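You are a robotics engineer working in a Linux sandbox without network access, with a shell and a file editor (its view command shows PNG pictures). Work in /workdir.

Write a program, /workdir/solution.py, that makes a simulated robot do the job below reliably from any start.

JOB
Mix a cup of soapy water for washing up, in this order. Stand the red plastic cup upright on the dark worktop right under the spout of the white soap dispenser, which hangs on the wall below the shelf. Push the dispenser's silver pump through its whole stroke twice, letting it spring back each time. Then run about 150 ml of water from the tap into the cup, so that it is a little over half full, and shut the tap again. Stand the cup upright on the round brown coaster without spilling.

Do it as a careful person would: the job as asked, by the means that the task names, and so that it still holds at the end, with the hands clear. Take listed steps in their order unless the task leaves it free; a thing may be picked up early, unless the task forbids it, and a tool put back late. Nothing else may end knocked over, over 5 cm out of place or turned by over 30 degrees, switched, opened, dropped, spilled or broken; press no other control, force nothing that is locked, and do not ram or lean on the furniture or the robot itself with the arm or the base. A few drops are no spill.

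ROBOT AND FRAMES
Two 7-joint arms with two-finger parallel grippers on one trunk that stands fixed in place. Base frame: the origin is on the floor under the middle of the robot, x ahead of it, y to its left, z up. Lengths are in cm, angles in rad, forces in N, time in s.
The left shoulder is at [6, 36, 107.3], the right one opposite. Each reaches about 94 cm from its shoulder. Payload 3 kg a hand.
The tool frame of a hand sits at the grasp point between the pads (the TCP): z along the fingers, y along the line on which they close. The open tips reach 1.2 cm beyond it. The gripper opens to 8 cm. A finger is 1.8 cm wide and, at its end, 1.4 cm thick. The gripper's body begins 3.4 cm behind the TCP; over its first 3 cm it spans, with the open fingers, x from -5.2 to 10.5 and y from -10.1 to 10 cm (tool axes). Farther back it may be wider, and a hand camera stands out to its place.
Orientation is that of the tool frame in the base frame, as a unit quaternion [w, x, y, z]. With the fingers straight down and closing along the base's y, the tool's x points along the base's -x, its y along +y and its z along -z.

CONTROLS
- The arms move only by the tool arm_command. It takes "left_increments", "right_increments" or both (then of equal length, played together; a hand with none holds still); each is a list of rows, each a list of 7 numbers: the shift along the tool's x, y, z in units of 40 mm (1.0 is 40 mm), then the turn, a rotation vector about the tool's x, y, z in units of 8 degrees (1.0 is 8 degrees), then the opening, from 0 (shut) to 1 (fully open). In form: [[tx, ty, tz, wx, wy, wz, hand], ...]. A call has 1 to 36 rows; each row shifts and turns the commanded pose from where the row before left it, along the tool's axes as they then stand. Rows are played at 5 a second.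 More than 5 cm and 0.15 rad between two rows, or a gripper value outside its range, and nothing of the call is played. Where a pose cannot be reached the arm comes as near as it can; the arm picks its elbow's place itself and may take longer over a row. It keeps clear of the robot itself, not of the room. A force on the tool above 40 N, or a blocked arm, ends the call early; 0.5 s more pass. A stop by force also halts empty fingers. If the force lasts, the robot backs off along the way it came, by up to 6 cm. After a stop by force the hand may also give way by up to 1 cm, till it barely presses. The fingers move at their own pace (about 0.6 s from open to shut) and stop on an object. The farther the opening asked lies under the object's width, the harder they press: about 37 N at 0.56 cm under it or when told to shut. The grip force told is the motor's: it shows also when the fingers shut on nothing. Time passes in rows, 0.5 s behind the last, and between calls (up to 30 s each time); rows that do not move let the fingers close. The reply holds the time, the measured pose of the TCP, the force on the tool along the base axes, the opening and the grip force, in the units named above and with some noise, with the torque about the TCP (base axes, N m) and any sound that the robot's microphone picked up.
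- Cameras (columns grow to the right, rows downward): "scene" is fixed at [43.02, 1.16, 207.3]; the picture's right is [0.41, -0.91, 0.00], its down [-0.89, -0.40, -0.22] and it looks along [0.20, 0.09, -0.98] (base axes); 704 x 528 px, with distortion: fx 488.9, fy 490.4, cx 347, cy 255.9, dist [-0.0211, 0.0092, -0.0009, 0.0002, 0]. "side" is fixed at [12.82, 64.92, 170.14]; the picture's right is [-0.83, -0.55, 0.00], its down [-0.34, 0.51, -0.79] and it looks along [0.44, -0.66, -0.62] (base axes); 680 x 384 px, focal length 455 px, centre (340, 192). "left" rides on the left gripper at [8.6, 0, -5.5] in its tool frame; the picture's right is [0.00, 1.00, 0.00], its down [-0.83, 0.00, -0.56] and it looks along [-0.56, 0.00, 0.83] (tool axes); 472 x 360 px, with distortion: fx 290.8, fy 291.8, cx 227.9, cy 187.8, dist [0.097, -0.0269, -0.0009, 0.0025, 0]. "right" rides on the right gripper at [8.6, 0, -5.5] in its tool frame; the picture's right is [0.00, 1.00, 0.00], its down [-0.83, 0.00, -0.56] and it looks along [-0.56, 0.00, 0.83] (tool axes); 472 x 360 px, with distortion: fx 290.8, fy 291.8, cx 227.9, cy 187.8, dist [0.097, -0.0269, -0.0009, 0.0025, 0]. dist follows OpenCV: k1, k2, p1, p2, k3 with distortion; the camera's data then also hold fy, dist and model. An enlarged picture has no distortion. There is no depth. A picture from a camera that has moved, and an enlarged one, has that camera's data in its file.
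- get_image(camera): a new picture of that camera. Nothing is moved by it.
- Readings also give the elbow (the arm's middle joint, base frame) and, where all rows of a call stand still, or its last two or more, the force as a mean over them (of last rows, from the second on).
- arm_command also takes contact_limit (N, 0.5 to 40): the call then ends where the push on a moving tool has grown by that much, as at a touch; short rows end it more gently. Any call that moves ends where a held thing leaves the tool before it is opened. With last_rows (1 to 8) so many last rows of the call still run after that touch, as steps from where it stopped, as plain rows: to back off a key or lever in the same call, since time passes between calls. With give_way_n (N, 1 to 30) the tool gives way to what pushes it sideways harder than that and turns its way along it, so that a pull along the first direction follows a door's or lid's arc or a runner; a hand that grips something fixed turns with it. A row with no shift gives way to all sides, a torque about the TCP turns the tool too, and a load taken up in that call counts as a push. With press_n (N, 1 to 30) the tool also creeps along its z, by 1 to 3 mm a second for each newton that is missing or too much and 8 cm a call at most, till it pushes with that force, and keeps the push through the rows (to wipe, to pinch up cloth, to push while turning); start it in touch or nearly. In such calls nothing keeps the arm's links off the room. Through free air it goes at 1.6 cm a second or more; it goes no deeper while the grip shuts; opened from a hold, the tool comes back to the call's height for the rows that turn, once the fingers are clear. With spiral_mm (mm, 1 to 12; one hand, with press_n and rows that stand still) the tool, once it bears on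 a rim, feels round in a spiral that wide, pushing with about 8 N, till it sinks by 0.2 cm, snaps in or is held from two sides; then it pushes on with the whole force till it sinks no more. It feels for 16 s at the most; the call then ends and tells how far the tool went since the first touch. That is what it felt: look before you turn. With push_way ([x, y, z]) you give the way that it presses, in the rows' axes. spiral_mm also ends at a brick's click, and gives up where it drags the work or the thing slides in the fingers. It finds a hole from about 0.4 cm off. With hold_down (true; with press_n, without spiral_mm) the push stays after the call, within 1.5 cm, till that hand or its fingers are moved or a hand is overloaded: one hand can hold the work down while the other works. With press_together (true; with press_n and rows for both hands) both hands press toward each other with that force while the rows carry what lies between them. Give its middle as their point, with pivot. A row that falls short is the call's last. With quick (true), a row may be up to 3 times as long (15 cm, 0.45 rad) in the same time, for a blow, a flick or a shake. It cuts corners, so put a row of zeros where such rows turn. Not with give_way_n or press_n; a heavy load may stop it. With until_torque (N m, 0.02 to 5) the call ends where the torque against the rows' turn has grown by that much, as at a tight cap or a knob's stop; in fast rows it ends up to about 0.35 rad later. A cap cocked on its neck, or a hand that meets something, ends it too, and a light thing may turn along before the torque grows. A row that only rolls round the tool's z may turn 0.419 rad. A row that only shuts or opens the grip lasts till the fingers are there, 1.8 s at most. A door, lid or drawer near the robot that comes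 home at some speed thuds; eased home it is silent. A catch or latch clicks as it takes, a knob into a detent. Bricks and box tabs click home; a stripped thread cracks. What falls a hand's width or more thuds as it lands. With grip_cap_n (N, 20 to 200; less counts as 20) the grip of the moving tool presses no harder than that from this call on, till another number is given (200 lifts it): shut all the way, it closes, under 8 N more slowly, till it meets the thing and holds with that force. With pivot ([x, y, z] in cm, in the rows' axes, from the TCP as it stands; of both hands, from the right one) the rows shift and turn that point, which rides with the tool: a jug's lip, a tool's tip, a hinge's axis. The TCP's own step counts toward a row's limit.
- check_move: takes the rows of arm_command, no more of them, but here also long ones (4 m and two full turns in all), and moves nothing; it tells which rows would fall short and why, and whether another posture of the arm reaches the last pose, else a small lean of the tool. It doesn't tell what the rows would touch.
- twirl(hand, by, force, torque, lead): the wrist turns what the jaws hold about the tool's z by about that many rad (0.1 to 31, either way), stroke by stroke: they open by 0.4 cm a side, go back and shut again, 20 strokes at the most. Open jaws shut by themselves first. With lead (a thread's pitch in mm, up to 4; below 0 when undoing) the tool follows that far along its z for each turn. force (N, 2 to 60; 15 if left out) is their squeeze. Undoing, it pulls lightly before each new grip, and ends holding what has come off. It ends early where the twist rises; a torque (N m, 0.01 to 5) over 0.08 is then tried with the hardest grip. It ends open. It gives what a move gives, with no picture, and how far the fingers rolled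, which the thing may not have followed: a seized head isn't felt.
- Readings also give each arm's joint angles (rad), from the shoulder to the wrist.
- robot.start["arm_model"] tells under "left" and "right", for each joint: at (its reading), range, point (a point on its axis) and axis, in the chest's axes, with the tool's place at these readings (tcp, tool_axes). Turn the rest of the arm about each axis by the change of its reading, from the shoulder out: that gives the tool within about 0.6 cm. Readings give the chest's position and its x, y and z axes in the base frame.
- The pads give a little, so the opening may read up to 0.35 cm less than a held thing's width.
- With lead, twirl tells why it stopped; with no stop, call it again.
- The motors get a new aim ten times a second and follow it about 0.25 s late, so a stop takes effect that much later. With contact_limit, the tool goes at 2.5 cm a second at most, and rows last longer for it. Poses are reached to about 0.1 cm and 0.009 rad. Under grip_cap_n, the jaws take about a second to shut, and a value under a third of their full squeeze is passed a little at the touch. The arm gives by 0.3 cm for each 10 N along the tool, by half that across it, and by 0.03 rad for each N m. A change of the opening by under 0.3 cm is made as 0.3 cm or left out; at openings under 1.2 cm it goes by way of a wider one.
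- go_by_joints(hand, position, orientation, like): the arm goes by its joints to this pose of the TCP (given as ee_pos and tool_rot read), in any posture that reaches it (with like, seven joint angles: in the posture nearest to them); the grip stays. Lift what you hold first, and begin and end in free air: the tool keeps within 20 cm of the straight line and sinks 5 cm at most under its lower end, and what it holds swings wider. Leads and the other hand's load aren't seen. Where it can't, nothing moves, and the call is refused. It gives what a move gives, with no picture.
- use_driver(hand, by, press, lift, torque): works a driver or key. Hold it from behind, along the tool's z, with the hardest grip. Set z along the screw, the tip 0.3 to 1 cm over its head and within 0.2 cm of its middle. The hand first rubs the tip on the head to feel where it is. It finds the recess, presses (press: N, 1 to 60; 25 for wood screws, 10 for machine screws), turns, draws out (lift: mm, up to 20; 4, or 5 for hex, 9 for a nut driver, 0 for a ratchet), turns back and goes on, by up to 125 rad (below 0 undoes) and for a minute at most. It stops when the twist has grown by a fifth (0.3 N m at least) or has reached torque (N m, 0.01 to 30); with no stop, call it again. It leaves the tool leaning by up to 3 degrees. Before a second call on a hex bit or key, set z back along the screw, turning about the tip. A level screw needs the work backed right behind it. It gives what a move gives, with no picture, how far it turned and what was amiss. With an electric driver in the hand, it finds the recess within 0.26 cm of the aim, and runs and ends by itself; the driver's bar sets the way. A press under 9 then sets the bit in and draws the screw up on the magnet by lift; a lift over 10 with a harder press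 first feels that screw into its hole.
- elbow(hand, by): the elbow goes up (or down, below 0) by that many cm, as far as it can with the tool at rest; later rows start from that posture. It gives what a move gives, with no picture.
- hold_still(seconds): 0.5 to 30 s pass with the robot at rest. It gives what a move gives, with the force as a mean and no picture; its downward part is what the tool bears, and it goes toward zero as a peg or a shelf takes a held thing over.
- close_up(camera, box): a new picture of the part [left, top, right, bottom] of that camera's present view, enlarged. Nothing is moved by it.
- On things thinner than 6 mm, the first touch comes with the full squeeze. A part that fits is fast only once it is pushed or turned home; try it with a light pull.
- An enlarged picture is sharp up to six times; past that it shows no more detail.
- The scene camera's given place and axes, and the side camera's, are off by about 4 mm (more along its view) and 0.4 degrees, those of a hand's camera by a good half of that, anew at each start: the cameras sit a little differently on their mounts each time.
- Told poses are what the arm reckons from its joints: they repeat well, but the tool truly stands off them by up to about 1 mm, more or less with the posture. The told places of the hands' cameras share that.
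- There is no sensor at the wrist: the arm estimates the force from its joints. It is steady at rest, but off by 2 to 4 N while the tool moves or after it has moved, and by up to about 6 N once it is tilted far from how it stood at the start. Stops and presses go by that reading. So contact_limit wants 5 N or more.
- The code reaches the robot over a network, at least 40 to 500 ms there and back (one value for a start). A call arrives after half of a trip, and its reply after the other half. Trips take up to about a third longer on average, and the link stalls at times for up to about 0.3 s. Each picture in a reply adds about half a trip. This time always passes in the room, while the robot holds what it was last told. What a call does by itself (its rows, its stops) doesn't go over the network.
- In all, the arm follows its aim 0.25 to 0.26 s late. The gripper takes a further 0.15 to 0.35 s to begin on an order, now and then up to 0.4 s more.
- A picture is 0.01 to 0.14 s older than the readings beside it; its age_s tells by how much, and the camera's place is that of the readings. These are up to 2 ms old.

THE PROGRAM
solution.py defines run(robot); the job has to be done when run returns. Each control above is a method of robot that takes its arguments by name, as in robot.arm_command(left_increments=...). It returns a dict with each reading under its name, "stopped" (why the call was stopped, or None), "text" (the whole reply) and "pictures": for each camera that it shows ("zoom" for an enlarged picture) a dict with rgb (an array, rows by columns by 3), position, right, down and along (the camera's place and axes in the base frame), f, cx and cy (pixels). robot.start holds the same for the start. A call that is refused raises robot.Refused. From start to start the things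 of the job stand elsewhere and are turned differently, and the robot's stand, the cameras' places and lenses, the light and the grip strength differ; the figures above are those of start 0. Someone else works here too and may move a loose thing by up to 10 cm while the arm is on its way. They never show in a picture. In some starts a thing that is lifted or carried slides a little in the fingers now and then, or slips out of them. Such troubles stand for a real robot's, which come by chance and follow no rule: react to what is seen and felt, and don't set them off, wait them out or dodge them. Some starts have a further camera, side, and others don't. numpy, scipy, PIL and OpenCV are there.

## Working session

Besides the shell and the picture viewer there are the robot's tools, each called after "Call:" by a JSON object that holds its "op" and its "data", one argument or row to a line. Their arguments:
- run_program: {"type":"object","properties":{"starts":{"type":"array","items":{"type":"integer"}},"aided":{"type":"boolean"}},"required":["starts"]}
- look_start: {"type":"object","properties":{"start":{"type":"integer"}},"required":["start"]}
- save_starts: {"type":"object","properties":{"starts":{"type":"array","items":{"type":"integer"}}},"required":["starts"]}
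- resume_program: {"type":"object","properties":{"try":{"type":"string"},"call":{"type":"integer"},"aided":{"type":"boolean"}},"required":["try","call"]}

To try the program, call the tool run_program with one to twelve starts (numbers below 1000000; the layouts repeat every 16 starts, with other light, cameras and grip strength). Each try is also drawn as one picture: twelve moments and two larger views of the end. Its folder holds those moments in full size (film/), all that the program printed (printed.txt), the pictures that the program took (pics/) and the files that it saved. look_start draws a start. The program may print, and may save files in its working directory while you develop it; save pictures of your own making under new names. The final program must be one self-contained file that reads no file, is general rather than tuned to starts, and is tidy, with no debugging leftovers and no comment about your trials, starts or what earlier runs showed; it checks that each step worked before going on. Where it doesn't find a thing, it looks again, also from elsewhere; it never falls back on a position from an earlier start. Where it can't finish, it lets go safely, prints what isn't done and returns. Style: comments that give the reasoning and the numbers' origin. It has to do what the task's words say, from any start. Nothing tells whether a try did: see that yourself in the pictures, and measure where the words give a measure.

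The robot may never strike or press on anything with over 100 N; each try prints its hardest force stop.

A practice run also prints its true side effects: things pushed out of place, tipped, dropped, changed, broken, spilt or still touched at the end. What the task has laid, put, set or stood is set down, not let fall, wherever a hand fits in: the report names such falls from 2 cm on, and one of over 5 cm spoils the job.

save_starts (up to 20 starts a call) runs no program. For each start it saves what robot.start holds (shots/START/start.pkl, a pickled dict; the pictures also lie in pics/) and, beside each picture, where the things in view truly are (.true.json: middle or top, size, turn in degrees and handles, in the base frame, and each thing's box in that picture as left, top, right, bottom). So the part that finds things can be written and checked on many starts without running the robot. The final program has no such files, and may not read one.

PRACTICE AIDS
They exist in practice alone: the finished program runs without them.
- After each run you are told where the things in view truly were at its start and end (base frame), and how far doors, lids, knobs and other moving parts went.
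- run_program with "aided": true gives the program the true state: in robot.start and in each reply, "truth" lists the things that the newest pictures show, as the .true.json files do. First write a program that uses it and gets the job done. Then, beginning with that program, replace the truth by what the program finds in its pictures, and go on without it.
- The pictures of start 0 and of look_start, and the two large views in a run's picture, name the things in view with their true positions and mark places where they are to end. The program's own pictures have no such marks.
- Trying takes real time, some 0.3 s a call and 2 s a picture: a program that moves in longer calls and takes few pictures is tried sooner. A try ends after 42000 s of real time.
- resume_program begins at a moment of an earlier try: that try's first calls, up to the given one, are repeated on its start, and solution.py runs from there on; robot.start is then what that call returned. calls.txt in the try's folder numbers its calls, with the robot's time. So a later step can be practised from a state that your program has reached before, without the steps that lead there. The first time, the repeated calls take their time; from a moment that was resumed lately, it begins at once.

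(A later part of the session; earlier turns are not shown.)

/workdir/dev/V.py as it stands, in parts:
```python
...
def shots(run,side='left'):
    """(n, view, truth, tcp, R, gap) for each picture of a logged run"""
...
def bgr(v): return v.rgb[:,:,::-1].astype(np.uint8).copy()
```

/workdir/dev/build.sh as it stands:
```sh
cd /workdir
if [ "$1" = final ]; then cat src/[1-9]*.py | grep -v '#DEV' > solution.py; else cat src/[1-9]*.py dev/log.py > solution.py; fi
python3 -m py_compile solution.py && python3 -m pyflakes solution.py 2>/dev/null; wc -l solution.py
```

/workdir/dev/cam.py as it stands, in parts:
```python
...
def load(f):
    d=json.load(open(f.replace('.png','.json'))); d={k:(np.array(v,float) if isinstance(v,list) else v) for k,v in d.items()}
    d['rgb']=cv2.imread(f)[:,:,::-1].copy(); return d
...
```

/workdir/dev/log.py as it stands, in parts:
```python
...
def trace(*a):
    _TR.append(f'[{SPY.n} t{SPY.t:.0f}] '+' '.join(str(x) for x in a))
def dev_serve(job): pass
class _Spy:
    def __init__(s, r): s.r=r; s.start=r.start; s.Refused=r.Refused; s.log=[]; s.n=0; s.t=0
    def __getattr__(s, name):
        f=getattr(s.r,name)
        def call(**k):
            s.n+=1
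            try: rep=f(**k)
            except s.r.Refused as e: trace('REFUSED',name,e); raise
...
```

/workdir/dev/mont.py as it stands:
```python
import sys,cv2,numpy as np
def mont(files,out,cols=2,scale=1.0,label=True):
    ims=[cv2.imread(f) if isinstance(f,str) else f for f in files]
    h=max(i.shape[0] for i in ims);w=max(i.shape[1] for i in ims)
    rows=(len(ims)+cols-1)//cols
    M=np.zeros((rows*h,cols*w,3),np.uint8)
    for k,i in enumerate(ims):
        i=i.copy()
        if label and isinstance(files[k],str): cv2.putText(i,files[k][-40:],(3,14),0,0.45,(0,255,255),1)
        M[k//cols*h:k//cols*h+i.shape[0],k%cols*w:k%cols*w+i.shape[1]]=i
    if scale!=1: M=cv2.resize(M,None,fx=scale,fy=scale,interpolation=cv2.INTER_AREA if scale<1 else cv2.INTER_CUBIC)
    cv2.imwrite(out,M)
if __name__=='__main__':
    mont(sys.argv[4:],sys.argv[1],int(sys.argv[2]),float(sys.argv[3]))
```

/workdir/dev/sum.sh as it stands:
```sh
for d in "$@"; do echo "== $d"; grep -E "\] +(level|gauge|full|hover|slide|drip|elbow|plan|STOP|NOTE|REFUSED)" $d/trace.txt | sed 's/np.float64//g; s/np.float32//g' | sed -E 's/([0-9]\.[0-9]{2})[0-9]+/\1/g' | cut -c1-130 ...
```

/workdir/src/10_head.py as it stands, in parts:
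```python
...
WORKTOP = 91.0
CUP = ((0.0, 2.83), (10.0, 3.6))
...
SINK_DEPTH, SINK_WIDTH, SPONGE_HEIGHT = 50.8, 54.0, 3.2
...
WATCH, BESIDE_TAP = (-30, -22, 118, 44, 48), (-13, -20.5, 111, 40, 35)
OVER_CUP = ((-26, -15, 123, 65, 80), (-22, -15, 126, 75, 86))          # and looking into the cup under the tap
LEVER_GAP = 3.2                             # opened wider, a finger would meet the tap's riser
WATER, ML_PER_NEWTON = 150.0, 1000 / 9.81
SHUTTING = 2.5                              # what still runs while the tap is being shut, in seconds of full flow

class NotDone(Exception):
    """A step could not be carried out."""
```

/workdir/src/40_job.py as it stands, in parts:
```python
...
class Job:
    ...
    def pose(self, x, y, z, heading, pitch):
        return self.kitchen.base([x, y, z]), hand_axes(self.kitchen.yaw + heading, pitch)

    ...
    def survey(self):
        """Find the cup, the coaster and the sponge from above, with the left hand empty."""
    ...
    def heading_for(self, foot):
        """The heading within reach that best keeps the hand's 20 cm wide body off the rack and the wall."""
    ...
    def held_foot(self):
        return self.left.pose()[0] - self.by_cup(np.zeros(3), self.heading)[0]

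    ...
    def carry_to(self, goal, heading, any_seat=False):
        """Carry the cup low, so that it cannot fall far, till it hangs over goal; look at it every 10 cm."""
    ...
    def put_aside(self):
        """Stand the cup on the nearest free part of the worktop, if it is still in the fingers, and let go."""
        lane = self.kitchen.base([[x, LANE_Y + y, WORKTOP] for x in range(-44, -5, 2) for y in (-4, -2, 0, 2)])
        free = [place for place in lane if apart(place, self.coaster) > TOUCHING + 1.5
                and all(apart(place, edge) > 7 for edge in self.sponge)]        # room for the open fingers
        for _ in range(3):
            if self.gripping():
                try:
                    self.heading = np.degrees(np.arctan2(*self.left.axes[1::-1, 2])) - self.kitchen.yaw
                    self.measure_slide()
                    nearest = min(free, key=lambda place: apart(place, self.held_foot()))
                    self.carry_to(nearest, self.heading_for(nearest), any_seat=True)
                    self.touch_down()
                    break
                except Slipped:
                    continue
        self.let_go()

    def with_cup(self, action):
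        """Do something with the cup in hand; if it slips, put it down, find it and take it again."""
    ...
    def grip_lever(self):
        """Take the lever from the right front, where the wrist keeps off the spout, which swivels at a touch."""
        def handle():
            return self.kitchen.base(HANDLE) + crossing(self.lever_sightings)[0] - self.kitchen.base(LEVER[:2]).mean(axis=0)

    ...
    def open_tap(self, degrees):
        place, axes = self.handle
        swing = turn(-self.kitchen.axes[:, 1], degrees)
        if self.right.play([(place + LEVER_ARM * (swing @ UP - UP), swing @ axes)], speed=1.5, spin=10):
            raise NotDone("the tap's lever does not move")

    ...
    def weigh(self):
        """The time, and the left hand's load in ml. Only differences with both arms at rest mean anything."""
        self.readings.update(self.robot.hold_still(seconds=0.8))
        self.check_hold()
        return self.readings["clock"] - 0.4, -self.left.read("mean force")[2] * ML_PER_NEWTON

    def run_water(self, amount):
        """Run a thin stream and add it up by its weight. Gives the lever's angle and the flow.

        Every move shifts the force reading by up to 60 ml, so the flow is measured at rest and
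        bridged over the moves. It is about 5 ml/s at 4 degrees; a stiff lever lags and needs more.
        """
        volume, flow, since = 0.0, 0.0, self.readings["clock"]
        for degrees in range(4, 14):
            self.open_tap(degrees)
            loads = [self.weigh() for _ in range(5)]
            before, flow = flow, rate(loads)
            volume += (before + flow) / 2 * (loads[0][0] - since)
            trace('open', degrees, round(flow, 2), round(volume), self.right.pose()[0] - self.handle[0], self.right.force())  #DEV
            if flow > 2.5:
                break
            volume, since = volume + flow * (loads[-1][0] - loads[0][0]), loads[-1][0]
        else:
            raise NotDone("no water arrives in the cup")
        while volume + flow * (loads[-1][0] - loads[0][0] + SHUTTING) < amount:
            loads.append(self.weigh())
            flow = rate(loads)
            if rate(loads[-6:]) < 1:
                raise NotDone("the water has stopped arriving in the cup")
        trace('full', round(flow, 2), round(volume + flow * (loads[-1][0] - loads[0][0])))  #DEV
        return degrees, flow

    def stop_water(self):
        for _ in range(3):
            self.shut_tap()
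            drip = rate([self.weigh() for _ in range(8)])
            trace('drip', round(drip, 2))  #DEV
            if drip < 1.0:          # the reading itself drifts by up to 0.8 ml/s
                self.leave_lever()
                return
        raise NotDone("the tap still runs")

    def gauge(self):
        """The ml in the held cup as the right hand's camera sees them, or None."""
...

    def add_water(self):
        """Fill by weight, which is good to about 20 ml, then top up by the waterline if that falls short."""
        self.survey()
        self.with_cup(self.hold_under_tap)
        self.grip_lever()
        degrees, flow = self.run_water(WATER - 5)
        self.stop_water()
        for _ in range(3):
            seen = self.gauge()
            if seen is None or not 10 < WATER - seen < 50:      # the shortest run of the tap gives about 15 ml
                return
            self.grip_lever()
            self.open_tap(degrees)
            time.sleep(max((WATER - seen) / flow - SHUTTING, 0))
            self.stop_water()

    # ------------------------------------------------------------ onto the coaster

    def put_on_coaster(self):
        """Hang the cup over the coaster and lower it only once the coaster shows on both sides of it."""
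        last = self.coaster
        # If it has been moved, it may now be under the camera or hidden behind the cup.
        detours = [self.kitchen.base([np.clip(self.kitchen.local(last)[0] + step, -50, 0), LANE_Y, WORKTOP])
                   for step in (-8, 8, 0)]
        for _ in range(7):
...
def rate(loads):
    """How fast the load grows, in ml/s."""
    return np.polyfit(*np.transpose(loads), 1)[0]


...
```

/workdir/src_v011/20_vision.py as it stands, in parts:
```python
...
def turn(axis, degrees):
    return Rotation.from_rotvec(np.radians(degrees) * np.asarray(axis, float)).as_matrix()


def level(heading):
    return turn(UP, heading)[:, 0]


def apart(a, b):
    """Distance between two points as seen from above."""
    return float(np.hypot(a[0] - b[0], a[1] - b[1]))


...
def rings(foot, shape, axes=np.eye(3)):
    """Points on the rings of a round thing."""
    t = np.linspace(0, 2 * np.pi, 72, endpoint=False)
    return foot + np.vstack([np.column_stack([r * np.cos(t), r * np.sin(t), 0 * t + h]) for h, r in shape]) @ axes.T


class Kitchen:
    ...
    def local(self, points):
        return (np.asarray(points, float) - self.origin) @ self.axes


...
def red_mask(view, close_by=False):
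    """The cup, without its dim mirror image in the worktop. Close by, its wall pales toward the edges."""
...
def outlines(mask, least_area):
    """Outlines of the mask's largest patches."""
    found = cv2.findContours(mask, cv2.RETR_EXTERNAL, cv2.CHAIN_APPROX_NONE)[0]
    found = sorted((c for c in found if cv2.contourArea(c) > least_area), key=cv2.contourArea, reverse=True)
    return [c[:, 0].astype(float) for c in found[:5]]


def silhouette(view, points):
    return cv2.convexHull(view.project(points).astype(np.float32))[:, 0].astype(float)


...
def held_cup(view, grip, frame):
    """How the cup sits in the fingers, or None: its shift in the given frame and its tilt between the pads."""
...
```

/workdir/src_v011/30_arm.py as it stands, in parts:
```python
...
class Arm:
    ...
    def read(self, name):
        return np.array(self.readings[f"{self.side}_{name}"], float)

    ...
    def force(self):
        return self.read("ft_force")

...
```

```bash
cd /workdir && python3 - <<'E'
def sub(path, old, new):
    s=open(path).read(); assert s.count(old)==1,(path,old,s.count(old)); open(path,'w').write(s.replace(old,new))
H='src/10_head.py'; J='src/40_job.py'
sub(H,'((-26, -15, 123, 65, 80), (-22, -15, 126, 75, 86))','((-24, -12, 125, 70, 86), (-28, -14, 125, 60, 80))')
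sub(J,'''                    nearest = min(free, key=lambda place: apart(place, self.held_foot()))
                    self.carry_to(nearest, self.heading_for(nearest), any_seat=True)
''','''                    foot = self.held_foot()
                    landed = foot[2] < WORKTOP + 0.35 and self.kitchen.local(foot)[1] > SINK_WIDTH / 2 + CUP[0][1]
                    if not landed:
                        nearest = min(free, key=lambda place: apart(place, foot))
                        self.carry_to(nearest, self.heading_for(nearest), any_seat=True)
''')
s=open(J).read()
a=s.index('    def run_water(self'); b=s.index('    def stop_water(self')
s=s[:a]+'''    def run_water(self, amount):
        """Run a thin stream and add it up by its weight. Gives the lever's angle and the seconds of full flow.

        Every move shifts the force reading by up to 60 ml, so the flow is measured at rest and
        bridged over the moves. It is about 5 ml/s at 4 degrees; a stiff lever lags and needs more.
        """
        volume, flow, since = 0.0, 0.0, self.readings["clock"]
        for degrees in range(4, 14):
            self.open_tap(degrees)
            loads = [self.weigh() for _ in range(5)]
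            before, flow = flow, rate(loads)
            volume += (before + flow) / 2 * (loads[0][0] - since)
            trace('open', degrees, round(flow, 2), round(volume), self.right.pose()[0] - self.handle[0], self.right.force())  #DEV
            if flow > 2.5:
                break
            volume, since = volume + flow * (loads[-1][0] - loads[0][0]), loads[-1][0]
        else:
            raise NotDone("no water arrives in the cup")
        while volume + flow * (loads[-1][0] - loads[0][0] + SHUTTING) < amount:
            loads.append(self.weigh())
            flow = rate(loads)
            if rate(loads[-6:]) < 1:
                raise NotDone("the water has stopped arriving in the cup")
        trace('full', round(flow, 2), round(volume + flow * (loads[-1][0] - loads[0][0] + SHUTTING)))  #DEV
        return degrees, volume / flow + loads[-1][0] - loads[0][0] + SHUTTING

'''+s[b:]
a=s.index('    def add_water(self'); b=s.index('    # ------------------------------------------------------------ onto the coaster')
s=s[:a]+'''    def add_water(self):
        """Fill short by weight, which is only good to about 25 ml, then top up by the waterline."""
        self.survey()
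        self.with_cup(self.hold_under_tap)
        self.grip_lever()
        volume, flow = WATER - 30, None
        degrees, seconds = self.run_water(volume)
        for _ in range(5):
            self.stop_water()
            seen = self.gauge()
            if seen is not None and abs(seen - volume) < 45:    # further off, that edge is not the waterline
                volume = seen
            if volume > WATER - 8:                              # the shortest run of the tap gives about 14 ml
                return
            flow = flow or volume / seconds
            self.grip_lever()
            self.open_tap(degrees)
            time.sleep(max((WATER - volume) / flow - OPENING - SHUTTING, 0))
            trace('top', round(flow, 2), round((WATER - volume) / flow, 1))  #DEV
            volume = WATER
        raise NotDone("the water does not rise in the cup")

'''+s[b:]
open(J,'w').write(s)
sub(H,'''SHUTTING = 2.5                              # what still runs while the tap is being shut, in seconds of full flow''','''OPENING, SHUTTING = 0.5, 2.5                # what runs while the lever is being moved, in seconds of full flow''')
s=open('dev/log.py').read()
s=s.replace('def dev_serve(job): pass','''def dev_serve(job):
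    if not FAKE_MOVE: return
    rng=np.random.default_rng(int(job.coaster[0]*1000))
    for _ in range(99):
        c=job.coaster+rng.uniform(4,10)*level(rng.uniform(0,360)); x,y,_=job.kitchen.local(c)
        if -46<x<1 and 32<y<45 and all(apart(c,e)>5.5 for e in job.sponge): break
    trace('hover FAKE',job.coaster,c); job.coaster=c
FAKE_MOVE=True''')
open('dev/log.py','w').write(s)
E
sed -i 's/(level|gauge/(level|top|gauge/' dev/sum.sh; sh dev/build.sh
```

```text
1179 solution.py
```

Call:
{"op": "run_program", "data": {
  "starts": [44,45,46,47,48,49,50,51,52,53],
  "aided": true
}}

```text
start 44: the program ran to its end; ended at 348 s after 232 calls; force stops 0; side effects: none; picture: runs/018_start44/film.png
truly, at the start (base frame, cm): plastic cup middle [44.4, 14.1, 96.0], turned 142.0 degrees; spot under the soap dispenser top [78.0, 21.0, 91.0], turned -90.0 degrees; dish soap pump middle [79.4, 21.0, 121.9], slid to -0.0 (shut 0.0, open 1.1); coaster middle [57.9, 19.7, 91.3], turned 95.0 degrees; tumbler middle [77.6, 10.0, 161.6], turned -90.0 degrees
truly, at the end (base frame, cm): plastic cup middle [58.1, 19.9, 96.6], turned 139.0 degrees; spot under the soap dispenser top [78.0, 21.0, 91.0], turned -90.0 degrees; dish soap pump middle [79.4, 21.0, 121.9], slid to -0.0 (shut 0.0, open 1.1); coaster middle [57.9, 19.7, 91.3], turned 94.0 degrees; tap spout middle [75.0, -17.0, 118.2], turned to -0.0 degrees (shut 0.0, open 60.0); tumbler middle [77.6, 10.0, 161.6], turned -90.0 degrees; tap lever middle [82.8, -23.0, 98.2], turned to 0.0 degrees (shut 0.0, open 40.0); sponge middle [48.3, 33.0, 92.6]; ice tub lid middle [57.0, -75.0, 94.3], turned -90.0 degrees
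truly, parts that move: dish soap pump slides from 0 (shut) to 11 (open) mm: -0 at the start, -0 to 11 on the way, -0 at the end; tap spout turns from 0 (shut) to 60 (open) degrees: 0 at the start, 0 to 0 on the way, -0 at the end; tap lever turns from 0 (shut) to 40 (open) degrees: 0 at the start, 0 to 4.8 on the way, 0 at the end; top sink unit drawer slides from 0 (shut) to 475 (open) mm: 0 at the start, 0 to 0 on the way, 0 at the end
The cup of soapy water stands on the coaster.

start 45: the program ran to its end; ended at 320 s after 235 calls; force stops 1, the hardest at 40 N; side effects: none; picture: runs/018_start45/film.png
truly, at the start (base frame, cm): plastic cup middle [27.0, 18.5, 96.0], turned 71.0 degrees; spot under the soap dispenser top [73.0, 26.0, 91.0], turned -90.0 degrees; dish soap pump middle [74.4, 26.0, 121.9], slid to -0.0 (shut 0.0, open 1.1); coaster middle [53.8, 31.6, 91.3], turned 171.0 degrees; tap spout middle [70.0, -12.0, 118.2], turned to 0.0 degrees (shut 0.0, open 60.0); tumbler middle [72.6, 15.0, 161.6], turned -90.0 degrees
truly, at the end (base frame, cm): plastic cup middle [53.7, 31.5, 96.6], turned 82.0 degrees; spot under the soap dispenser top [73.0, 26.0, 91.0], turned -90.0 degrees; dish soap pump middle [74.4, 26.0, 121.9], slid to -0.0 (shut 0.0, open 1.1); coaster middle [53.8, 31.6, 91.3], turned 171.0 degrees; tap spout middle [70.0, -12.0, 118.2], turned to -0.0 degrees (shut 0.0, open 60.0); tumbler middle [72.6, 15.0, 161.6], turned -90.0 degrees; tap lever middle [77.8, -18.0, 98.2], turned to 0.0 degrees (shut 0.0, open 40.0); sponge middle [33.1, 38.0, 92.6]; ice tub lid middle [52.0, -70.0, 94.3], turned -90.0 degrees
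truly, parts that move: dish soap pump slides from 0 (shut) to 11 (open) mm: -0 at the start, -0 to 11 on the way, -0 at the end; tap spout turns from 0 (shut) to 60 (open) degrees: 0 at the start, 0 to 0 on the way, -0 at the end; tap lever turns from 0 (shut) to 40 (open) degrees: 0 at the start, 0 to 4.9 on the way, 0 at the end; top sink unit drawer slides from 0 (shut) to 475 (open) mm: 0 at the start, 0 to 0 on the way, 0 at the end; second sink unit drawer slides from 0 (shut) to 475 (open) mm: 0 at the start, 0 to 0 on the way, 0 at the end
The cup of soapy water stands on the coaster.

start 46: the program ran to its end; ended at 341 s after 239 calls; force stops 0; side effects: none; picture: runs/018_start46/film.png
truly, at the start (base frame, cm): plastic cup middle [36.7, 17.8, 96.0], turned -34.0 degrees; spot under the soap dispenser top [73.0, 21.0, 91.0], turned -90.0 degrees; dish soap pump middle [74.4, 21.0, 121.9], slid to -0.0 (shut 0.0, open 1.1); coaster middle [53.5, 17.1, 91.3], turned -68.0 degrees; tumbler middle [72.6, 10.0, 161.6], turned -90.0 degrees
truly, at the end (base frame, cm): plastic cup middle [53.6, 16.8, 96.6], turned -44.0 degrees; spot under the soap dispenser top [73.0, 21.0, 91.0], turned -90.0 degrees; dish soap pump middle [74.4, 21.0, 121.9], slid to -0.0 (shut 0.0, open 1.1); coaster middle [53.5, 17.1, 91.3], turned -68.0 degrees; tap spout middle [70.0, -17.0, 118.2], turned to -0.0 degrees (shut 0.0, open 60.0); tumbler middle [72.6, 10.0, 161.6], turned -90.0 degrees; tap lever middle [77.8, -23.0, 98.2], turned to 0.0 degrees (shut 0.0, open 40.0); sponge middle [35.6, 33.0, 92.6]
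truly, parts that move: dish soap pump slides from 0 (shut) to 11 (open) mm: -0 at the start, -0 to 11 on the way, -0 at the end; tap spout turns from 0 (shut) to 60 (open) degrees: 0 at the start, 0 to 0 on the way, -0 at the end; tap lever turns from 0 (shut) to 40 (open) degrees: 0 at the start, 0 to 4.4 on the way, 0 at the end
The cup of soapy water stands on the coaster.

start 47: the program ran to its end; ended at 442 s after 287 calls; force stops 0; side effects: none; picture: runs/018_start47/film.png
truly, at the start (base frame, cm): plastic cup middle [34.4, 20.5, 96.0], turned 4.0 degrees; spot under the soap dispenser top [73.0, 21.0, 91.0], turned -90.0 degrees; dish soap pump middle [74.4, 21.0, 121.9], slid to -0.0 (shut 0.0, open 1.1); coaster middle [48.5, 26.3, 91.3], turned -106.0 degrees; tap spout middle [70.0, -17.0, 118.2], turned to 0.0 degrees (shut 0.0, open 60.0); tumbler middle [72.6, 19.0, 161.6], turned -90.0 degrees; tumbler middle [72.6, 10.0, 161.6], turned -90.0 degrees
truly, at the end (base frame, cm): plastic cup middle [48.4, 26.4, 96.6], turned 4.0 degrees; spot under the soap dispenser top [73.0, 21.0, 91.0], turned -90.0 degrees; dish soap pump middle [74.4, 21.0, 121.9], slid to -0.0 (shut 0.0, open 1.1); coaster middle [48.5, 26.3, 91.3], turned -106.0 degrees; tap spout middle [70.0, -17.0, 118.2], turned to 0.0 degrees (shut 0.0, open 60.0); tumbler middle [72.6, 19.0, 161.6], turned -90.0 degrees; tumbler middle [72.6, 10.0, 161.6], turned -90.0 degrees; tap lever middle [77.8, -23.0, 98.2], turned to 0.0 degrees (shut 0.0, open 40.0); sponge middle [36.9, 33.0, 92.6]
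truly, parts that move: dish soap pump slides from 0 (shut) to 11 (open) mm: -0 at the start, -0 to 11 on the way, -0 at the end; tap spout turns from 0 (shut) to 60 (open) degrees: 0 at the start, 0 to 0 on the way, 0 at the end; tap lever turns from 0 (shut) to 40 (open) degrees: 0 at the start, 0 to 4.3 on the way, 0 at the end; top sink unit drawer slides from 0 (shut) to 475 (open) mm: 0 at the start, 0 to 0 on the way, 0 at the end
The cup of soapy water stands on the coaster.

start 48: the program crashed; ended at 200 s after 127 calls; force stops 0; side effects: beaker is still touched; picture: runs/018_start48/film.png
truly, at the start (base frame, cm): plastic cup middle [44.4, 17.7, 96.0], turned 91.0 degrees; spot under the soap dispenser top [78.0, 21.0, 91.0], turned -90.0 degrees; dish soap pump middle [79.4, 21.0, 121.9], slid to -0.0 (shut 0.0, open 1.1); coaster middle [62.9, 25.2, 91.3], turned 157.0 degrees; tap spout middle [75.0, -17.0, 118.2], turned to 0.0 degrees (shut 0.0, open 60.0); tumbler middle [77.6, 28.0, 161.6], turned -90.0 degrees; kitchen timer middle [75.6, 38.0, 158.7], turned -90.0 degrees; tumbler middle [77.6, 19.0, 161.6], turned -90.0 degrees; tumbler middle [77.6, 10.0, 161.6], turned -90.0 degrees
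truly, at the end (base frame, cm): plastic cup middle [62.9, -14.9, 97.8], turned 27.0 degrees; spot under the soap dispenser top [78.0, 21.0, 91.0], turned -90.0 degrees; dish soap pump middle [79.4, 21.0, 121.9], slid to -0.0 (shut 0.0, open 1.1); coaster middle [62.9, 25.2, 91.3], turned 157.0 degrees; tap spout middle [75.0, -17.0, 118.2], turned to 0.0 degrees (shut 0.0, open 60.0); tap lever middle [82.8, -23.0, 98.2], turned to 0.0 degrees (shut 0.0, open 40.0); plug middle [82.2, 2.0, 92.6], turned -90.0 degrees; ice tub lid middle [57.0, -75.0, 94.3], turned -90.0 degrees
truly, parts that move: dish soap pump slides from 0 (shut) to 11 (open) mm: -0 at the start, -0 to 11 on the way, -0 at the end; tap spout turns from 0 (shut) to 60 (open) degrees: 0 at the start, 0 to 0 on the way, 0 at the end; tap lever turns from 0 (shut) to 40 (open) degrees: 0 at the start, 0 to 0 on the way, 0 at the end
Stopped: the left arm does not reach [ 63. -16. 102.]. Not done: 150 ml of water into the cup, the cup onto the coaster.
Traceback (most recent call last):
  File "solution.py", line 1136, in run
    step()
    ~~~~^^
  File "solution.py", line 1058, in add_water
    self.with_cup(self.hold_under_tap)
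    ~~~~~~~~~~~~~^^^^^^^^^^^^^^^^^^^^^
  File "solution.py", line 856, in with_cup
    return action()
  File "solution.py", line 1052, in hold_under_tap
    self.carry_to(self.nozzle - 1.3 * level(self.kitchen.yaw + TAP_HEADING), TAP_HEADING)
    ~~~~~~~~~~~~~^^^^^^^^^^^^^^^^^^^^^^^^^^^^^^^^^^^^^^^^^^^^^^^^^^^^^^^^^^^^^^^^^^^^^^^^
  File "solution.py", line 809, in carry_to
    self.carry(np.append(point[:2], height))
    ~~~~~~~~~~^^^^^^^^^^^^^^^^^^^^^^^^^^^^^^
  File "solution.py", line 785, in carry
    self.left.move(*[self.by_cup(foot, self.heading) for foot in feet], speed=speed, spin=20)
    ~~~~~~~~~~~~~~^^^^^^^^^^^^^^^^^^^^^^^^^^^^^^^^^^^^^^^^^^^^^^^^^^^^^^^^^^^^^^^^^^^^^^^^^^^
  File "solution.py", line 482, in move
    raise Stopped(f"the {self.side} arm does not reach {goal.round()}")
<run_path>.Stopped: the left arm does not reach [ 63. -16. 102.]

During handling of the above exception, another exception occurred:

Traceback (most recent call last):
  File "solution.py", line 1177, in run
    try: _run(SPY)
         ~~~~^^^^^
  File "solution.py", line 1139, in run
    job.let_go_safely()
    ~~~~~~~~~~~~~~~~~^^
  File "solution.py", line 1118, in let_go_safely
    for step in [self.shut_tap, self.leave_lever] * (self.handle is not None) + [self.put_aside] * self.holding:
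                                                                                ~~~~~~~~~~~~~~~~~^~~~~~~~~~~~~~
TypeError: can't multiply sequence by non-int of type 'numpy.bool'

start 49: the program ran to its end; ended at 462 s after 271 calls; force stops 0; side effects: none; picture: runs/018_start49/film.png
truly, at the start (base frame, cm): plastic cup middle [54.9, 15.2, 96.0], turned 77.0 degrees; spot under the soap dispenser top [78.0, 16.0, 91.0], turned -90.0 degrees; dish soap pump middle [79.4, 16.0, 121.9], slid to -0.0 (shut 0.0, open 1.1); coaster middle [69.9, 12.1, 91.3], turned -110.0 degrees
truly, at the end (base frame, cm): plastic cup middle [69.7, 11.8, 96.6], turned 77.0 degrees; spot under the soap dispenser top [78.0, 16.0, 91.0], turned -90.0 degrees; dish soap pump middle [79.4, 16.0, 121.9], slid to -0.0 (shut 0.0, open 1.1); coaster middle [69.9, 12.1, 91.3], turned -110.0 degrees; tap spout middle [75.0, -22.0, 118.2], turned to 0.0 degrees (shut 0.0, open 60.0); tumbler middle [77.6, 14.0, 161.6], turned -90.0 degrees; tumbler middle [77.6, 23.0, 161.6], turned -90.0 degrees; tumbler middle [77.6, 5.0, 161.6], turned -90.0 degrees; tap lever middle [82.8, -28.0, 98.2], turned to 0.0 degrees (shut 0.0, open 40.0); kitchen timer middle [75.6, 33.0, 158.7], turned -90.0 degrees; dial middle [75.6, 33.0, 161.8], turned to 0.0 degrees (shut 0.0, open 355.0); sponge middle [39.8, 28.0, 92.6]; ice tub lid middle [57.0, -80.0, 94.3], turned -90.0 degrees
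truly, parts that move: dish soap pump slides from 0 (shut) to 11 (open) mm: -0 at the start, -0 to 11 on the way, -0 at the end; tap spout turns from 0 (shut) to 60 (open) degrees: 0 at the start, 0 to 0 on the way, 0 at the end; tap lever turns from 0 (shut) to 40 (open) degrees: 0 at the start, 0 to 5.1 on the way, 0 at the end; dial turns from 0 (shut) to 355 (open) degrees: 0 at the start, 0 to 0 on the way, 0 at the end
The cup of soapy water stands on the coaster.

start 50: the program ran to its end; ended at 438 s after 274 calls; force stops 0; side effects: none; picture: runs/018_start50/film.png
truly, at the start (base frame, cm): plastic cup middle [46.4, 14.6, 96.0], turned 42.0 degrees; spot under the soap dispenser top [73.0, 21.0, 91.0], turned -90.0 degrees; dish soap pump middle [74.4, 21.0, 121.9], slid to -0.0 (shut 0.0, open 1.1); coaster middle [66.3, 17.3, 91.3], turned -59.0 degrees; tap spout middle [70.0, -17.0, 118.2], turned to 0.0 degrees (shut 0.0, open 60.0); tumbler middle [72.6, 19.0, 161.6], turned -90.0 degrees; tumbler middle [72.6, 10.0, 161.6], turned -90.0 degrees
truly, at the end (base frame, cm): plastic cup middle [66.1, 17.3, 96.6], turned 36.0 degrees; spot under the soap dispenser top [73.0, 21.0, 91.0], turned -90.0 degrees; dish soap pump middle [74.4, 21.0, 121.9], slid to -0.0 (shut 0.0, open 1.1); coaster middle [65.9, 17.1, 91.3], turned -59.0 degrees; tap spout middle [70.0, -17.0, 118.2], turned to 0.0 degrees (shut 0.0, open 60.0); tumbler middle [72.6, 19.0, 161.6], turned -90.0 degrees; tumbler middle [72.6, 10.0, 161.6], turned -90.0 degrees; tap lever middle [77.8, -23.0, 98.2], turned to 0.1 degrees (shut 0.0, open 40.0); sponge middle [45.1, 33.0, 92.6]
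truly, parts that move: dish soap pump slides from 0 (shut) to 11 (open) mm: -0 at the start, -0 to 11 on the way, -0 at the end; tap spout turns from 0 (shut) to 60 (open) degrees: 0 at the start, 0 to 0 on the way, 0 at the end; tap lever turns from 0 (shut) to 40 (open) degrees: 0 at the start, 0 to 5.1 on the way, 0.1 at the end
The cup of soapy water stands on the coaster.

start 51: the program ran to its end; ended at 376 s after 241 calls; force stops 0; side effects: none; picture: runs/018_start51/film.png
truly, at the start (base frame, cm): plastic cup middle [46.1, 10.5, 96.0], turned 65.0 degrees; spot under the soap dispenser top [73.0, 16.0, 91.0], turned -90.0 degrees; dish soap pump middle [74.4, 16.0, 121.9], slid to -0.0 (shut 0.0, open 1.1); coaster middle [72.8, 11.0, 91.3], turned -132.0 degrees; tap spout middle [70.0, -22.0, 118.2], turned to 0.0 degrees (shut 0.0, open 60.0); sponge middle [40.0, 31.2, 92.6]
truly, at the end (base frame, cm): plastic cup middle [76.6, 9.7, 96.6], turned 64.0 degrees; spot under the soap dispenser top [73.0, 16.0, 91.0], turned -90.0 degrees; dish soap pump middle [74.4, 16.0, 121.9], slid to -0.0 (shut 0.0, open 1.1); coaster middle [76.9, 10.2, 91.3], turned -130.0 degrees; tap spout middle [70.0, -22.0, 118.2], turned to 0.0 degrees (shut 0.0, open 60.0); tap lever middle [77.8, -28.0, 98.2], turned to 0.0 degrees (shut 0.0, open 40.0); sponge middle [40.0, 31.2, 92.6]
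truly, parts that move: dish soap pump slides from 0 (shut) to 11 (open) mm: -0 at the start, -0 to 11 on the way, -0 at the end; tap spout turns from 0 (shut) to 60 (open) degrees: 0 at the start, 0 to 0 on the way, 0 at the end; tap lever turns from 0 (shut) to 40 (open) degrees: 0 at the start, 0 to 4.3 on the way, 0 at the end; top sink unit drawer slides from 0 (shut) to 475 (open) mm: 0 at the start, 0 to 0 on the way, 0 at the end
The cup of soapy water stands on the coaster.

start 52: the program ran to its end; ended at 354 s after 213 calls; force stops 0; side effects: none; picture: runs/018_start52/film.png
truly, at the start (base frame, cm): plastic cup middle [40.7, 27.6, 96.0], turned 3.0 degrees; spot under the soap dispenser top [73.0, 26.0, 91.0], turned -90.0 degrees; dish soap pump middle [74.4, 26.0, 121.9], slid to -0.0 (shut 0.0, open 1.1); coaster middle [52.6, 19.0, 91.5], turned -5.0 degrees; tap spout middle [70.0, -12.0, 118.2], turned to 0.0 degrees (shut 0.0, open 60.0); tumbler middle [72.6, 15.0, 161.6], turned -90.0 degrees; sponge middle [44.0, 38.0, 92.6]
truly, at the end (base frame, cm): plastic cup middle [53.3, 19.1, 96.8], turned -17.0 degrees; spot under the soap dispenser top [73.0, 26.0, 91.0], turned -90.0 degrees; dish soap pump middle [74.4, 26.0, 121.9], slid to -0.0 (shut 0.0, open 1.1); coaster middle [52.6, 19.0, 91.5], turned -5.0 degrees; tap spout middle [70.0, -12.0, 118.2], turned to -0.0 degrees (shut 0.0, open 60.0); tumbler middle [72.6, 15.0, 161.6], turned -90.0 degrees; tap lever middle [77.8, -18.0, 98.2], turned to 0.0 degrees (shut 0.0, open 40.0); sponge middle [44.0, 38.0, 92.6]
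truly, parts that move: dish soap pump slides from 0 (shut) to 11 (open) mm: -0 at the start, -0 to 11 on the way, -0 at the end; tap spout turns from 0 (shut) to 60 (open) degrees: 0 at the start, 0 to 0 on the way, -0 at the end; tap lever turns from 0 (shut) to 40 (open) degrees: 0 at the start, 0 to 5 on the way, 0 at the end
The cup of soapy water stands on the coaster.

start 53: the program ran to its end; ended at 70 s after 51 calls; force stops 0; side effects: beaker tipped; picture: runs/018_start53/film.png
truly, at the start (base frame, cm): plastic cup middle [31.8, 29.2, 96.0], turned -141.0 degrees; spot under the soap dispenser top [73.0, 21.0, 91.0], turned -90.0 degrees; dish soap pump middle [74.4, 21.0, 121.9], slid to -0.0 (shut 0.0, open 1.1); coaster middle [37.0, 16.8, 91.3], turned -172.0 degrees; kitchen timer middle [70.6, 38.0, 158.7], turned -90.0 degrees; tumbler middle [72.6, 28.0, 161.6], turned -90.0 degrees; dial middle [70.6, 38.0, 161.8], turned to 0.0 degrees (shut 0.0, open 355.0); tumbler middle [72.6, 19.0, 161.6], turned -90.0 degrees; sponge middle [43.0, 33.0, 92.6]
truly, at the end (base frame, cm): plastic cup middle [47.5, 23.9, 94.3], turned 40.0 degrees; spot under the soap dispenser top [73.0, 21.0, 91.0], turned -90.0 degrees; dish soap pump middle [74.4, 21.0, 121.9], slid to -0.0 (shut 0.0, open 1.1); coaster middle [37.0, 16.8, 91.3], turned -172.0 degrees; tap spout middle [70.0, -17.0, 118.2], turned to 0.0 degrees (shut 0.0, open 60.0); tap lever middle [77.8, -23.0, 98.2], turned to 0.0 degrees (shut 0.0, open 40.0); ice tub lid middle [52.0, -75.0, 94.3], turned -90.0 degrees
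truly, parts that move: dish soap pump slides from 0 (shut) to 11 (open) mm: -0 at the start, -0 to -0 on the way, -0 at the end; dial turns from 0 (shut) to 355 (open) degrees: 0 at the start, 0 to 0 on the way, 0 at the end; tap spout turns from 0 (shut) to 60 (open) degrees: 0 at the start, 0 to 0 on the way, 0 at the end; tap lever turns from 0 (shut) to 40 (open) degrees: 0 at the start, 0 to 0 on the way, 0 at the end; top sink unit drawer slides from 0 (shut) to 475 (open) mm: 0 at the start, 0 to 0 on the way, 0 at the end
Taking a fresh grip: the cup came loose in the fingers.
Stopped: no upright cup is to be seen. Not done: two strokes of soap into the cup, 150 ml of water into the cup, the cup onto the coaster.
```

```bash
cd /workdir && sh dev/sum.sh runs/018_* | grep -E "==|full|gauge|top|level" | sed -E 's/\(\(.*//; s/^\[[^]]*\]//' | tr '\n' ' ' | sed 's/== /\n/g'; echo; python3 - <<'E'
import pickle,numpy as np
for s,a,b in((48,119,127),(53,26,40)):
  L=pickle.load(open(f'runs/018_start{s}/log.pkl','rb'))
  for n,name,k,r in L:
    if a<=n<=b and 'left_ee_pos' in r:
        c=[(t['centre'],t['tilt']) for t in r.get('truth',[]) if t['name']=='plastic cup']
        print(n,name[:5],list(k.values()),r['clock'],r['left_ee_pos'],r['left_ft_force'],r['left_finger_gap'],r['left_finger_force'],(r['left_joint angles'],r['left_elbow']) if s==48 else c, (r['stopped'] or '')[:20])
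E
tail -8 runs/018_start53/trace.txt | cut -c1-140
```

```text
runs/018_start44  full 5.28 124  gauge 136.70   top 5.81 2.3  gauge 144.08   level 138.17  
runs/018_start45    STOP stopped in row 8 (left hand): the force on the tool passed its limit at 40 N (the readings are from after the sto  full 5.42 122  gauge 129.41   top 5.76 3.6  gauge 142.59   level 135.23  
runs/018_start46  full 4.39 125  gauge 136.70   top 4.79 2.8  gauge 142.59   level 136.70  
runs/018_start47  full 4.95 121  gauge 115.12   top 4.71 7.4  gauge 139.64   top 4.71 2.2  gauge 153.05   level 148.55  
runs/018_start48 
runs/018_start49  full 6.03 129  gauge 129.41   top 6.07 3.4  gauge 141.12   top 6.07 1.5  gauge 148.55   level 148.55  
runs/018_start50  full 6.35 129  gauge 126.52   top 6.25 3.8  gauge 139.64   top 6.25 1.7  gauge 145.56   level 142.59  
runs/018_start51  full 4.43 121  gauge 138.17   top 5.05 2.3  gauge 148.55   level 139.64  
runs/018_start52  full 5.51 128  gauge 148.55   level 139.64  
runs/018_start53    STOP stopped in row 10 (left hand): the held thing left the tool; the commanded pose is now the measured one 
120 arm_c [13] 189.2 [58.07, 6.16, 101.46] [0.4, 1.7, -2.0] 7.14 16.2 ([0.356, 0.105, 0.065, 2.229, -1.782, 0.126, 1.88], [16.6, 31.5, 137.9]) 
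122 arm_c [13] 192.9 [58.17, -2.71, 101.46] [2.0, 1.6, -0.2] 7.14 16.1 ([0.271, 0.311, 0.204, 1.972, -1.93, -0.138, 1.726], [22.29, 29.82, 134.9]) 
124 arm_c [10] 196.1 [60.57, -9.05, 101.43] [0.6, 1.6, -1.7] 7.14 16.2 ([0.873, 0.545, -0.452, 1.641, -1.878, -0.431, 1.847], [23.4, 20.88, 130.51]) 
126 arm_c [10] 199.0 [62.51, -14.22, 101.3] [1.3, 2.5, 0.2] 7.14 15.6 ([0.848, 0.764, -0.438, 1.244, -2.053, -0.572, 2.086], [26.7, 17.9, 124.9]) 
127 arm_c [3] 200.2 [62.58, -14.62, 101.34] [1.9, 1.3, 0.6] 7.14 16.3 ([0.834, 0.768, -0.419, 1.239, -2.039, -0.565, 2.053], [26.89, 17.99, 124.81]) 
26 arm_c [8] 35.3 [31.78, 29.03, 99.71] [2.2, -0.8, -0.6] 8.0 0.0 [([31.9, 29.3, 96.0], 0)] 
28 arm_c [20, 1] 37.3 [31.76, 29.02, 99.71] [2.1, -0.7, -0.9] 7.2 18.9 [([31.9, 29.3, 96.0], 0)] 
30 arm_c [7] 39.8 [31.85, 29.17, 104.09] [2.4, 0.4, -1.7] 7.14 18.1 [([32.1, 29.4, 98.2], 2)] 
31 elbow ['left', 21.700000000000003] 42.1 [31.9, 29.16, 104.13] [1.3, -0.5, -0.7] 7.14 18.2 [([32.2, 29.4, 98.3], 2)] 
33 arm_c [13] 45.1 [38.09, 28.15, 104.29] [1.3, 1.0, -0.7] 6.72 0.1 [([44.3, 22.5, 94.4], 86)] stopped in row 10 (l
34 arm_c [1] 46.1 [38.06, 28.18, 104.31] [1.0, 1.3, -0.8] 6.72 0.0 [([47.5, 23.9, 94.3], 85)] 
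35 arm_c [1] 47.1 [38.06, 28.18, 104.31] [1.1, 1.3, -0.6] 6.72 0.0 [([47.5, 23.9, 94.3], 85)] 
36 arm_c [1] 48.1 [38.06, 28.18, 104.31] [1.1, 1.2, -0.6] 6.72 0.0 [([47.5, 23.9, 94.3], 85)] 
37 arm_c [1] 49.5 [38.06, 28.18, 104.31] [1.1, 1.3, -0.8] 8.0 0.1 [([47.5, 23.9, 94.3], 85)] 
38 arm_c [8] 51.8 [33.72, 22.58, 108.34] [3.8, 1.6, -0.9] 8.0 0.1 [([47.5, 23.9, 94.3], 85)] 
39 arm_c [2] 53.0 [33.79, 22.64, 113.0] [1.5, 0.9, -1.0] 8.0 0.1 [([47.5, 23.9, 94.3], 85)] 
40 arm_c [8] 55.5 [44.91, 20.12, 132.02] [-0.4, -0.7, -0.4] 8.0 0.0 [([47.5, 23.9, 94.3], 85)] 
[21 t28] face 60 [ 26.85  20.95 113.  ] [31.81 29.16 91.  ]
[23 t30] face 60 [ 26.94  20.89 103.24] [31.88 29.27 91.  ]
[25 t32] face 60 [ 28.78  24.02 101.14] [31.91 29.37 91.  ]
[27 t35] between [-0.26  0.05 -0.71  0.11]
[28 t37] grip 7.2 18.9
[28 t37] plan [ 0. -0.  0.] [0. 0. 0.]
[31 t42] elbow [-23.1   21.98 112.3 ] [-12.18  43.11 133.5 ] [0.14 0.14 0.09]
[33 t45]   STOP stopped in row 10 (left hand): the held thing left the tool; the commanded pose is now the measured one
```

```bash
cd /workdir && cat dev/V.py | head -50; cat dev/t2.py; cat dev/post.py; ls runs/018_start53/pics | grep png | tr '\n' ' '
```

```text
import glob as _g
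from cam import load,start,true
from mont import mont
for _f in sorted(_g.glob('/workdir/src/[12]*.py')): exec(open(_f).read())
np.set_printoptions(suppress=True,precision=2,linewidth=170)
def korigin(s):
    T=true(s%16)
    if 'tap spout' in T: return np.array(T['tap spout']['pivot'][:2]+[0.])
    return np.array(T['spot under the soap dispenser']['top'][:2]+[0.])+[4.8,-38,0]
import pickle as _p, os as _o
def shots(run,side='left'):
    """(n, view, truth, tcp, R, gap) for each picture of a logged run"""
    L=_p.load(open(run+'/log.pkl','rb')); fs=sorted(f for f in _g.glob(run+f'/pics/*_{side}.png') if '/000_' not in f); out=[]; sh=None; i=0
    for n,name,k,r in L:
        if side+'_ee_pos' in r: p=np.array(r[side+'_ee_pos']); R=Rotation.from_quat(np.roll(r[side+'_tool_rot'],-1)).as_matrix(); gap=r[side+'_finger_gap']
        if name=='get_image' and k['camera']==side:
            pic=load(fs[i]); i+=1
            if sh is None: sh=camera_shift(View(pic))
            out.append((n,View(pic,sh),{t['name']:t for t in r.get('truth',[])},p,R,gap))
    return out
def bgr(v): return v.rgb[:,:,::-1].astype(np.uint8).copy()
import sys; sys.path.insert(0,'/workdir/dev')
import V
from V import *
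for run in sys.argv[1:]:
    K=Kitchen(korigin(int(run.split('start')[1])),0); print(run)
    for n,v,T,p,R,gap in shots(run):
        if 'plastic cup' not in T: continue
        c=np.array(T['plastic cup']['centre'])-[0,0,5]
        if np.linalg.norm(c+[0,0,8]-p)<3:
            N=R@turn([0,1,0],132).T; g=p+.8*R[:,2]; t=np.r_[(c+[0,0,8.1]-g)@N,0]
            e=V.held_cup(v,g,N); print(n,'hand',None if e is None else e-t,round(V.LAST,2),'true',t[:3],T['plastic cup']['tilt'])
        elif v.shows(v.project(c+[0,0,5])):
            e=V.find_cup(v,K,c[2]); print(n,'     ',v.eye.round(),None if e is None else e-c)
import sys,pickle; sys.path.insert(0,'/workdir/dev')
import numpy as np
from scipy.spatial.transform import Rotation as Ro
np.set_printoptions(suppress=True,precision=1,linewidth=170)
L=pickle.load(open(sys.argv[1]+'/log.pkl','rb')); h=sys.argv[2] if len(sys.argv)>2 else 'left'
last=None
for n,name,k,r in L:
    if h+'_joint angles' not in r: continue
    q=np.array(r[h+'_joint angles'])
    if last is None or np.abs(q-last).max()>0.3:
        print(n,name[:5],np.array(r[h+'_ee_pos']),q,'elb',np.array(r[h+'_elbow']).round()); last=q
000_left.png 000_right.png 000_scene.png 000_side.png 003_right.png 006_right.png 008_left.png 011_left.png 013_left.png 019_left.png 025_left.png 027_left.png 030_left.png 032_left.png 038_left.png 052_left.png 057_left.png 062_left.png 
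```

```bash
cd /workdir && python3 dev/t2.py runs/018_start53 | grep hand; python3 - <<'E'
import sys; sys.path.insert(0,'dev')
import V
from V import *
ims=[]
for n,v,T,p,R,gap in shots('runs/018_start53'):
    if n in(27,32):
        im=bgr(v); m=red_mask(v,True); o=im.copy()
        N=R@turn([0,1,0],132).T; g=p+.8*R[:,2]; e=held_cup(v,g,N)
        for c in outlines(m,10000): cv2.polylines(o,[c.astype(np.int32)],True,(0,255,255),1)
        ax=N@turn([0,1,0],e[3]); cv2.polylines(o,[silhouette(v,rings(g+N@e[:3]-8.1*ax[:,2],CUP,ax)).astype(np.int32)],True,(255,0,0),1)
        cv2.polylines(o,[silhouette(v,rings(np.array(T['plastic cup']['centre'])-[0,0,5],CUP)).astype(np.int32)],True,(0,255,0),1)
        ims.append(np.hstack([im,o]))
cv2.imwrite('/tmp/a.png',np.vstack(ims))
E
```

```text
27 hand [ 0.05  0.01 -0.63  0.11] 0.61 true [-0.3   0.03 -0.08] 0
32 hand [-0.27  0.08  1.89  1.99] 0.44 true [-0.24 -0.15 -2.19] 2
```

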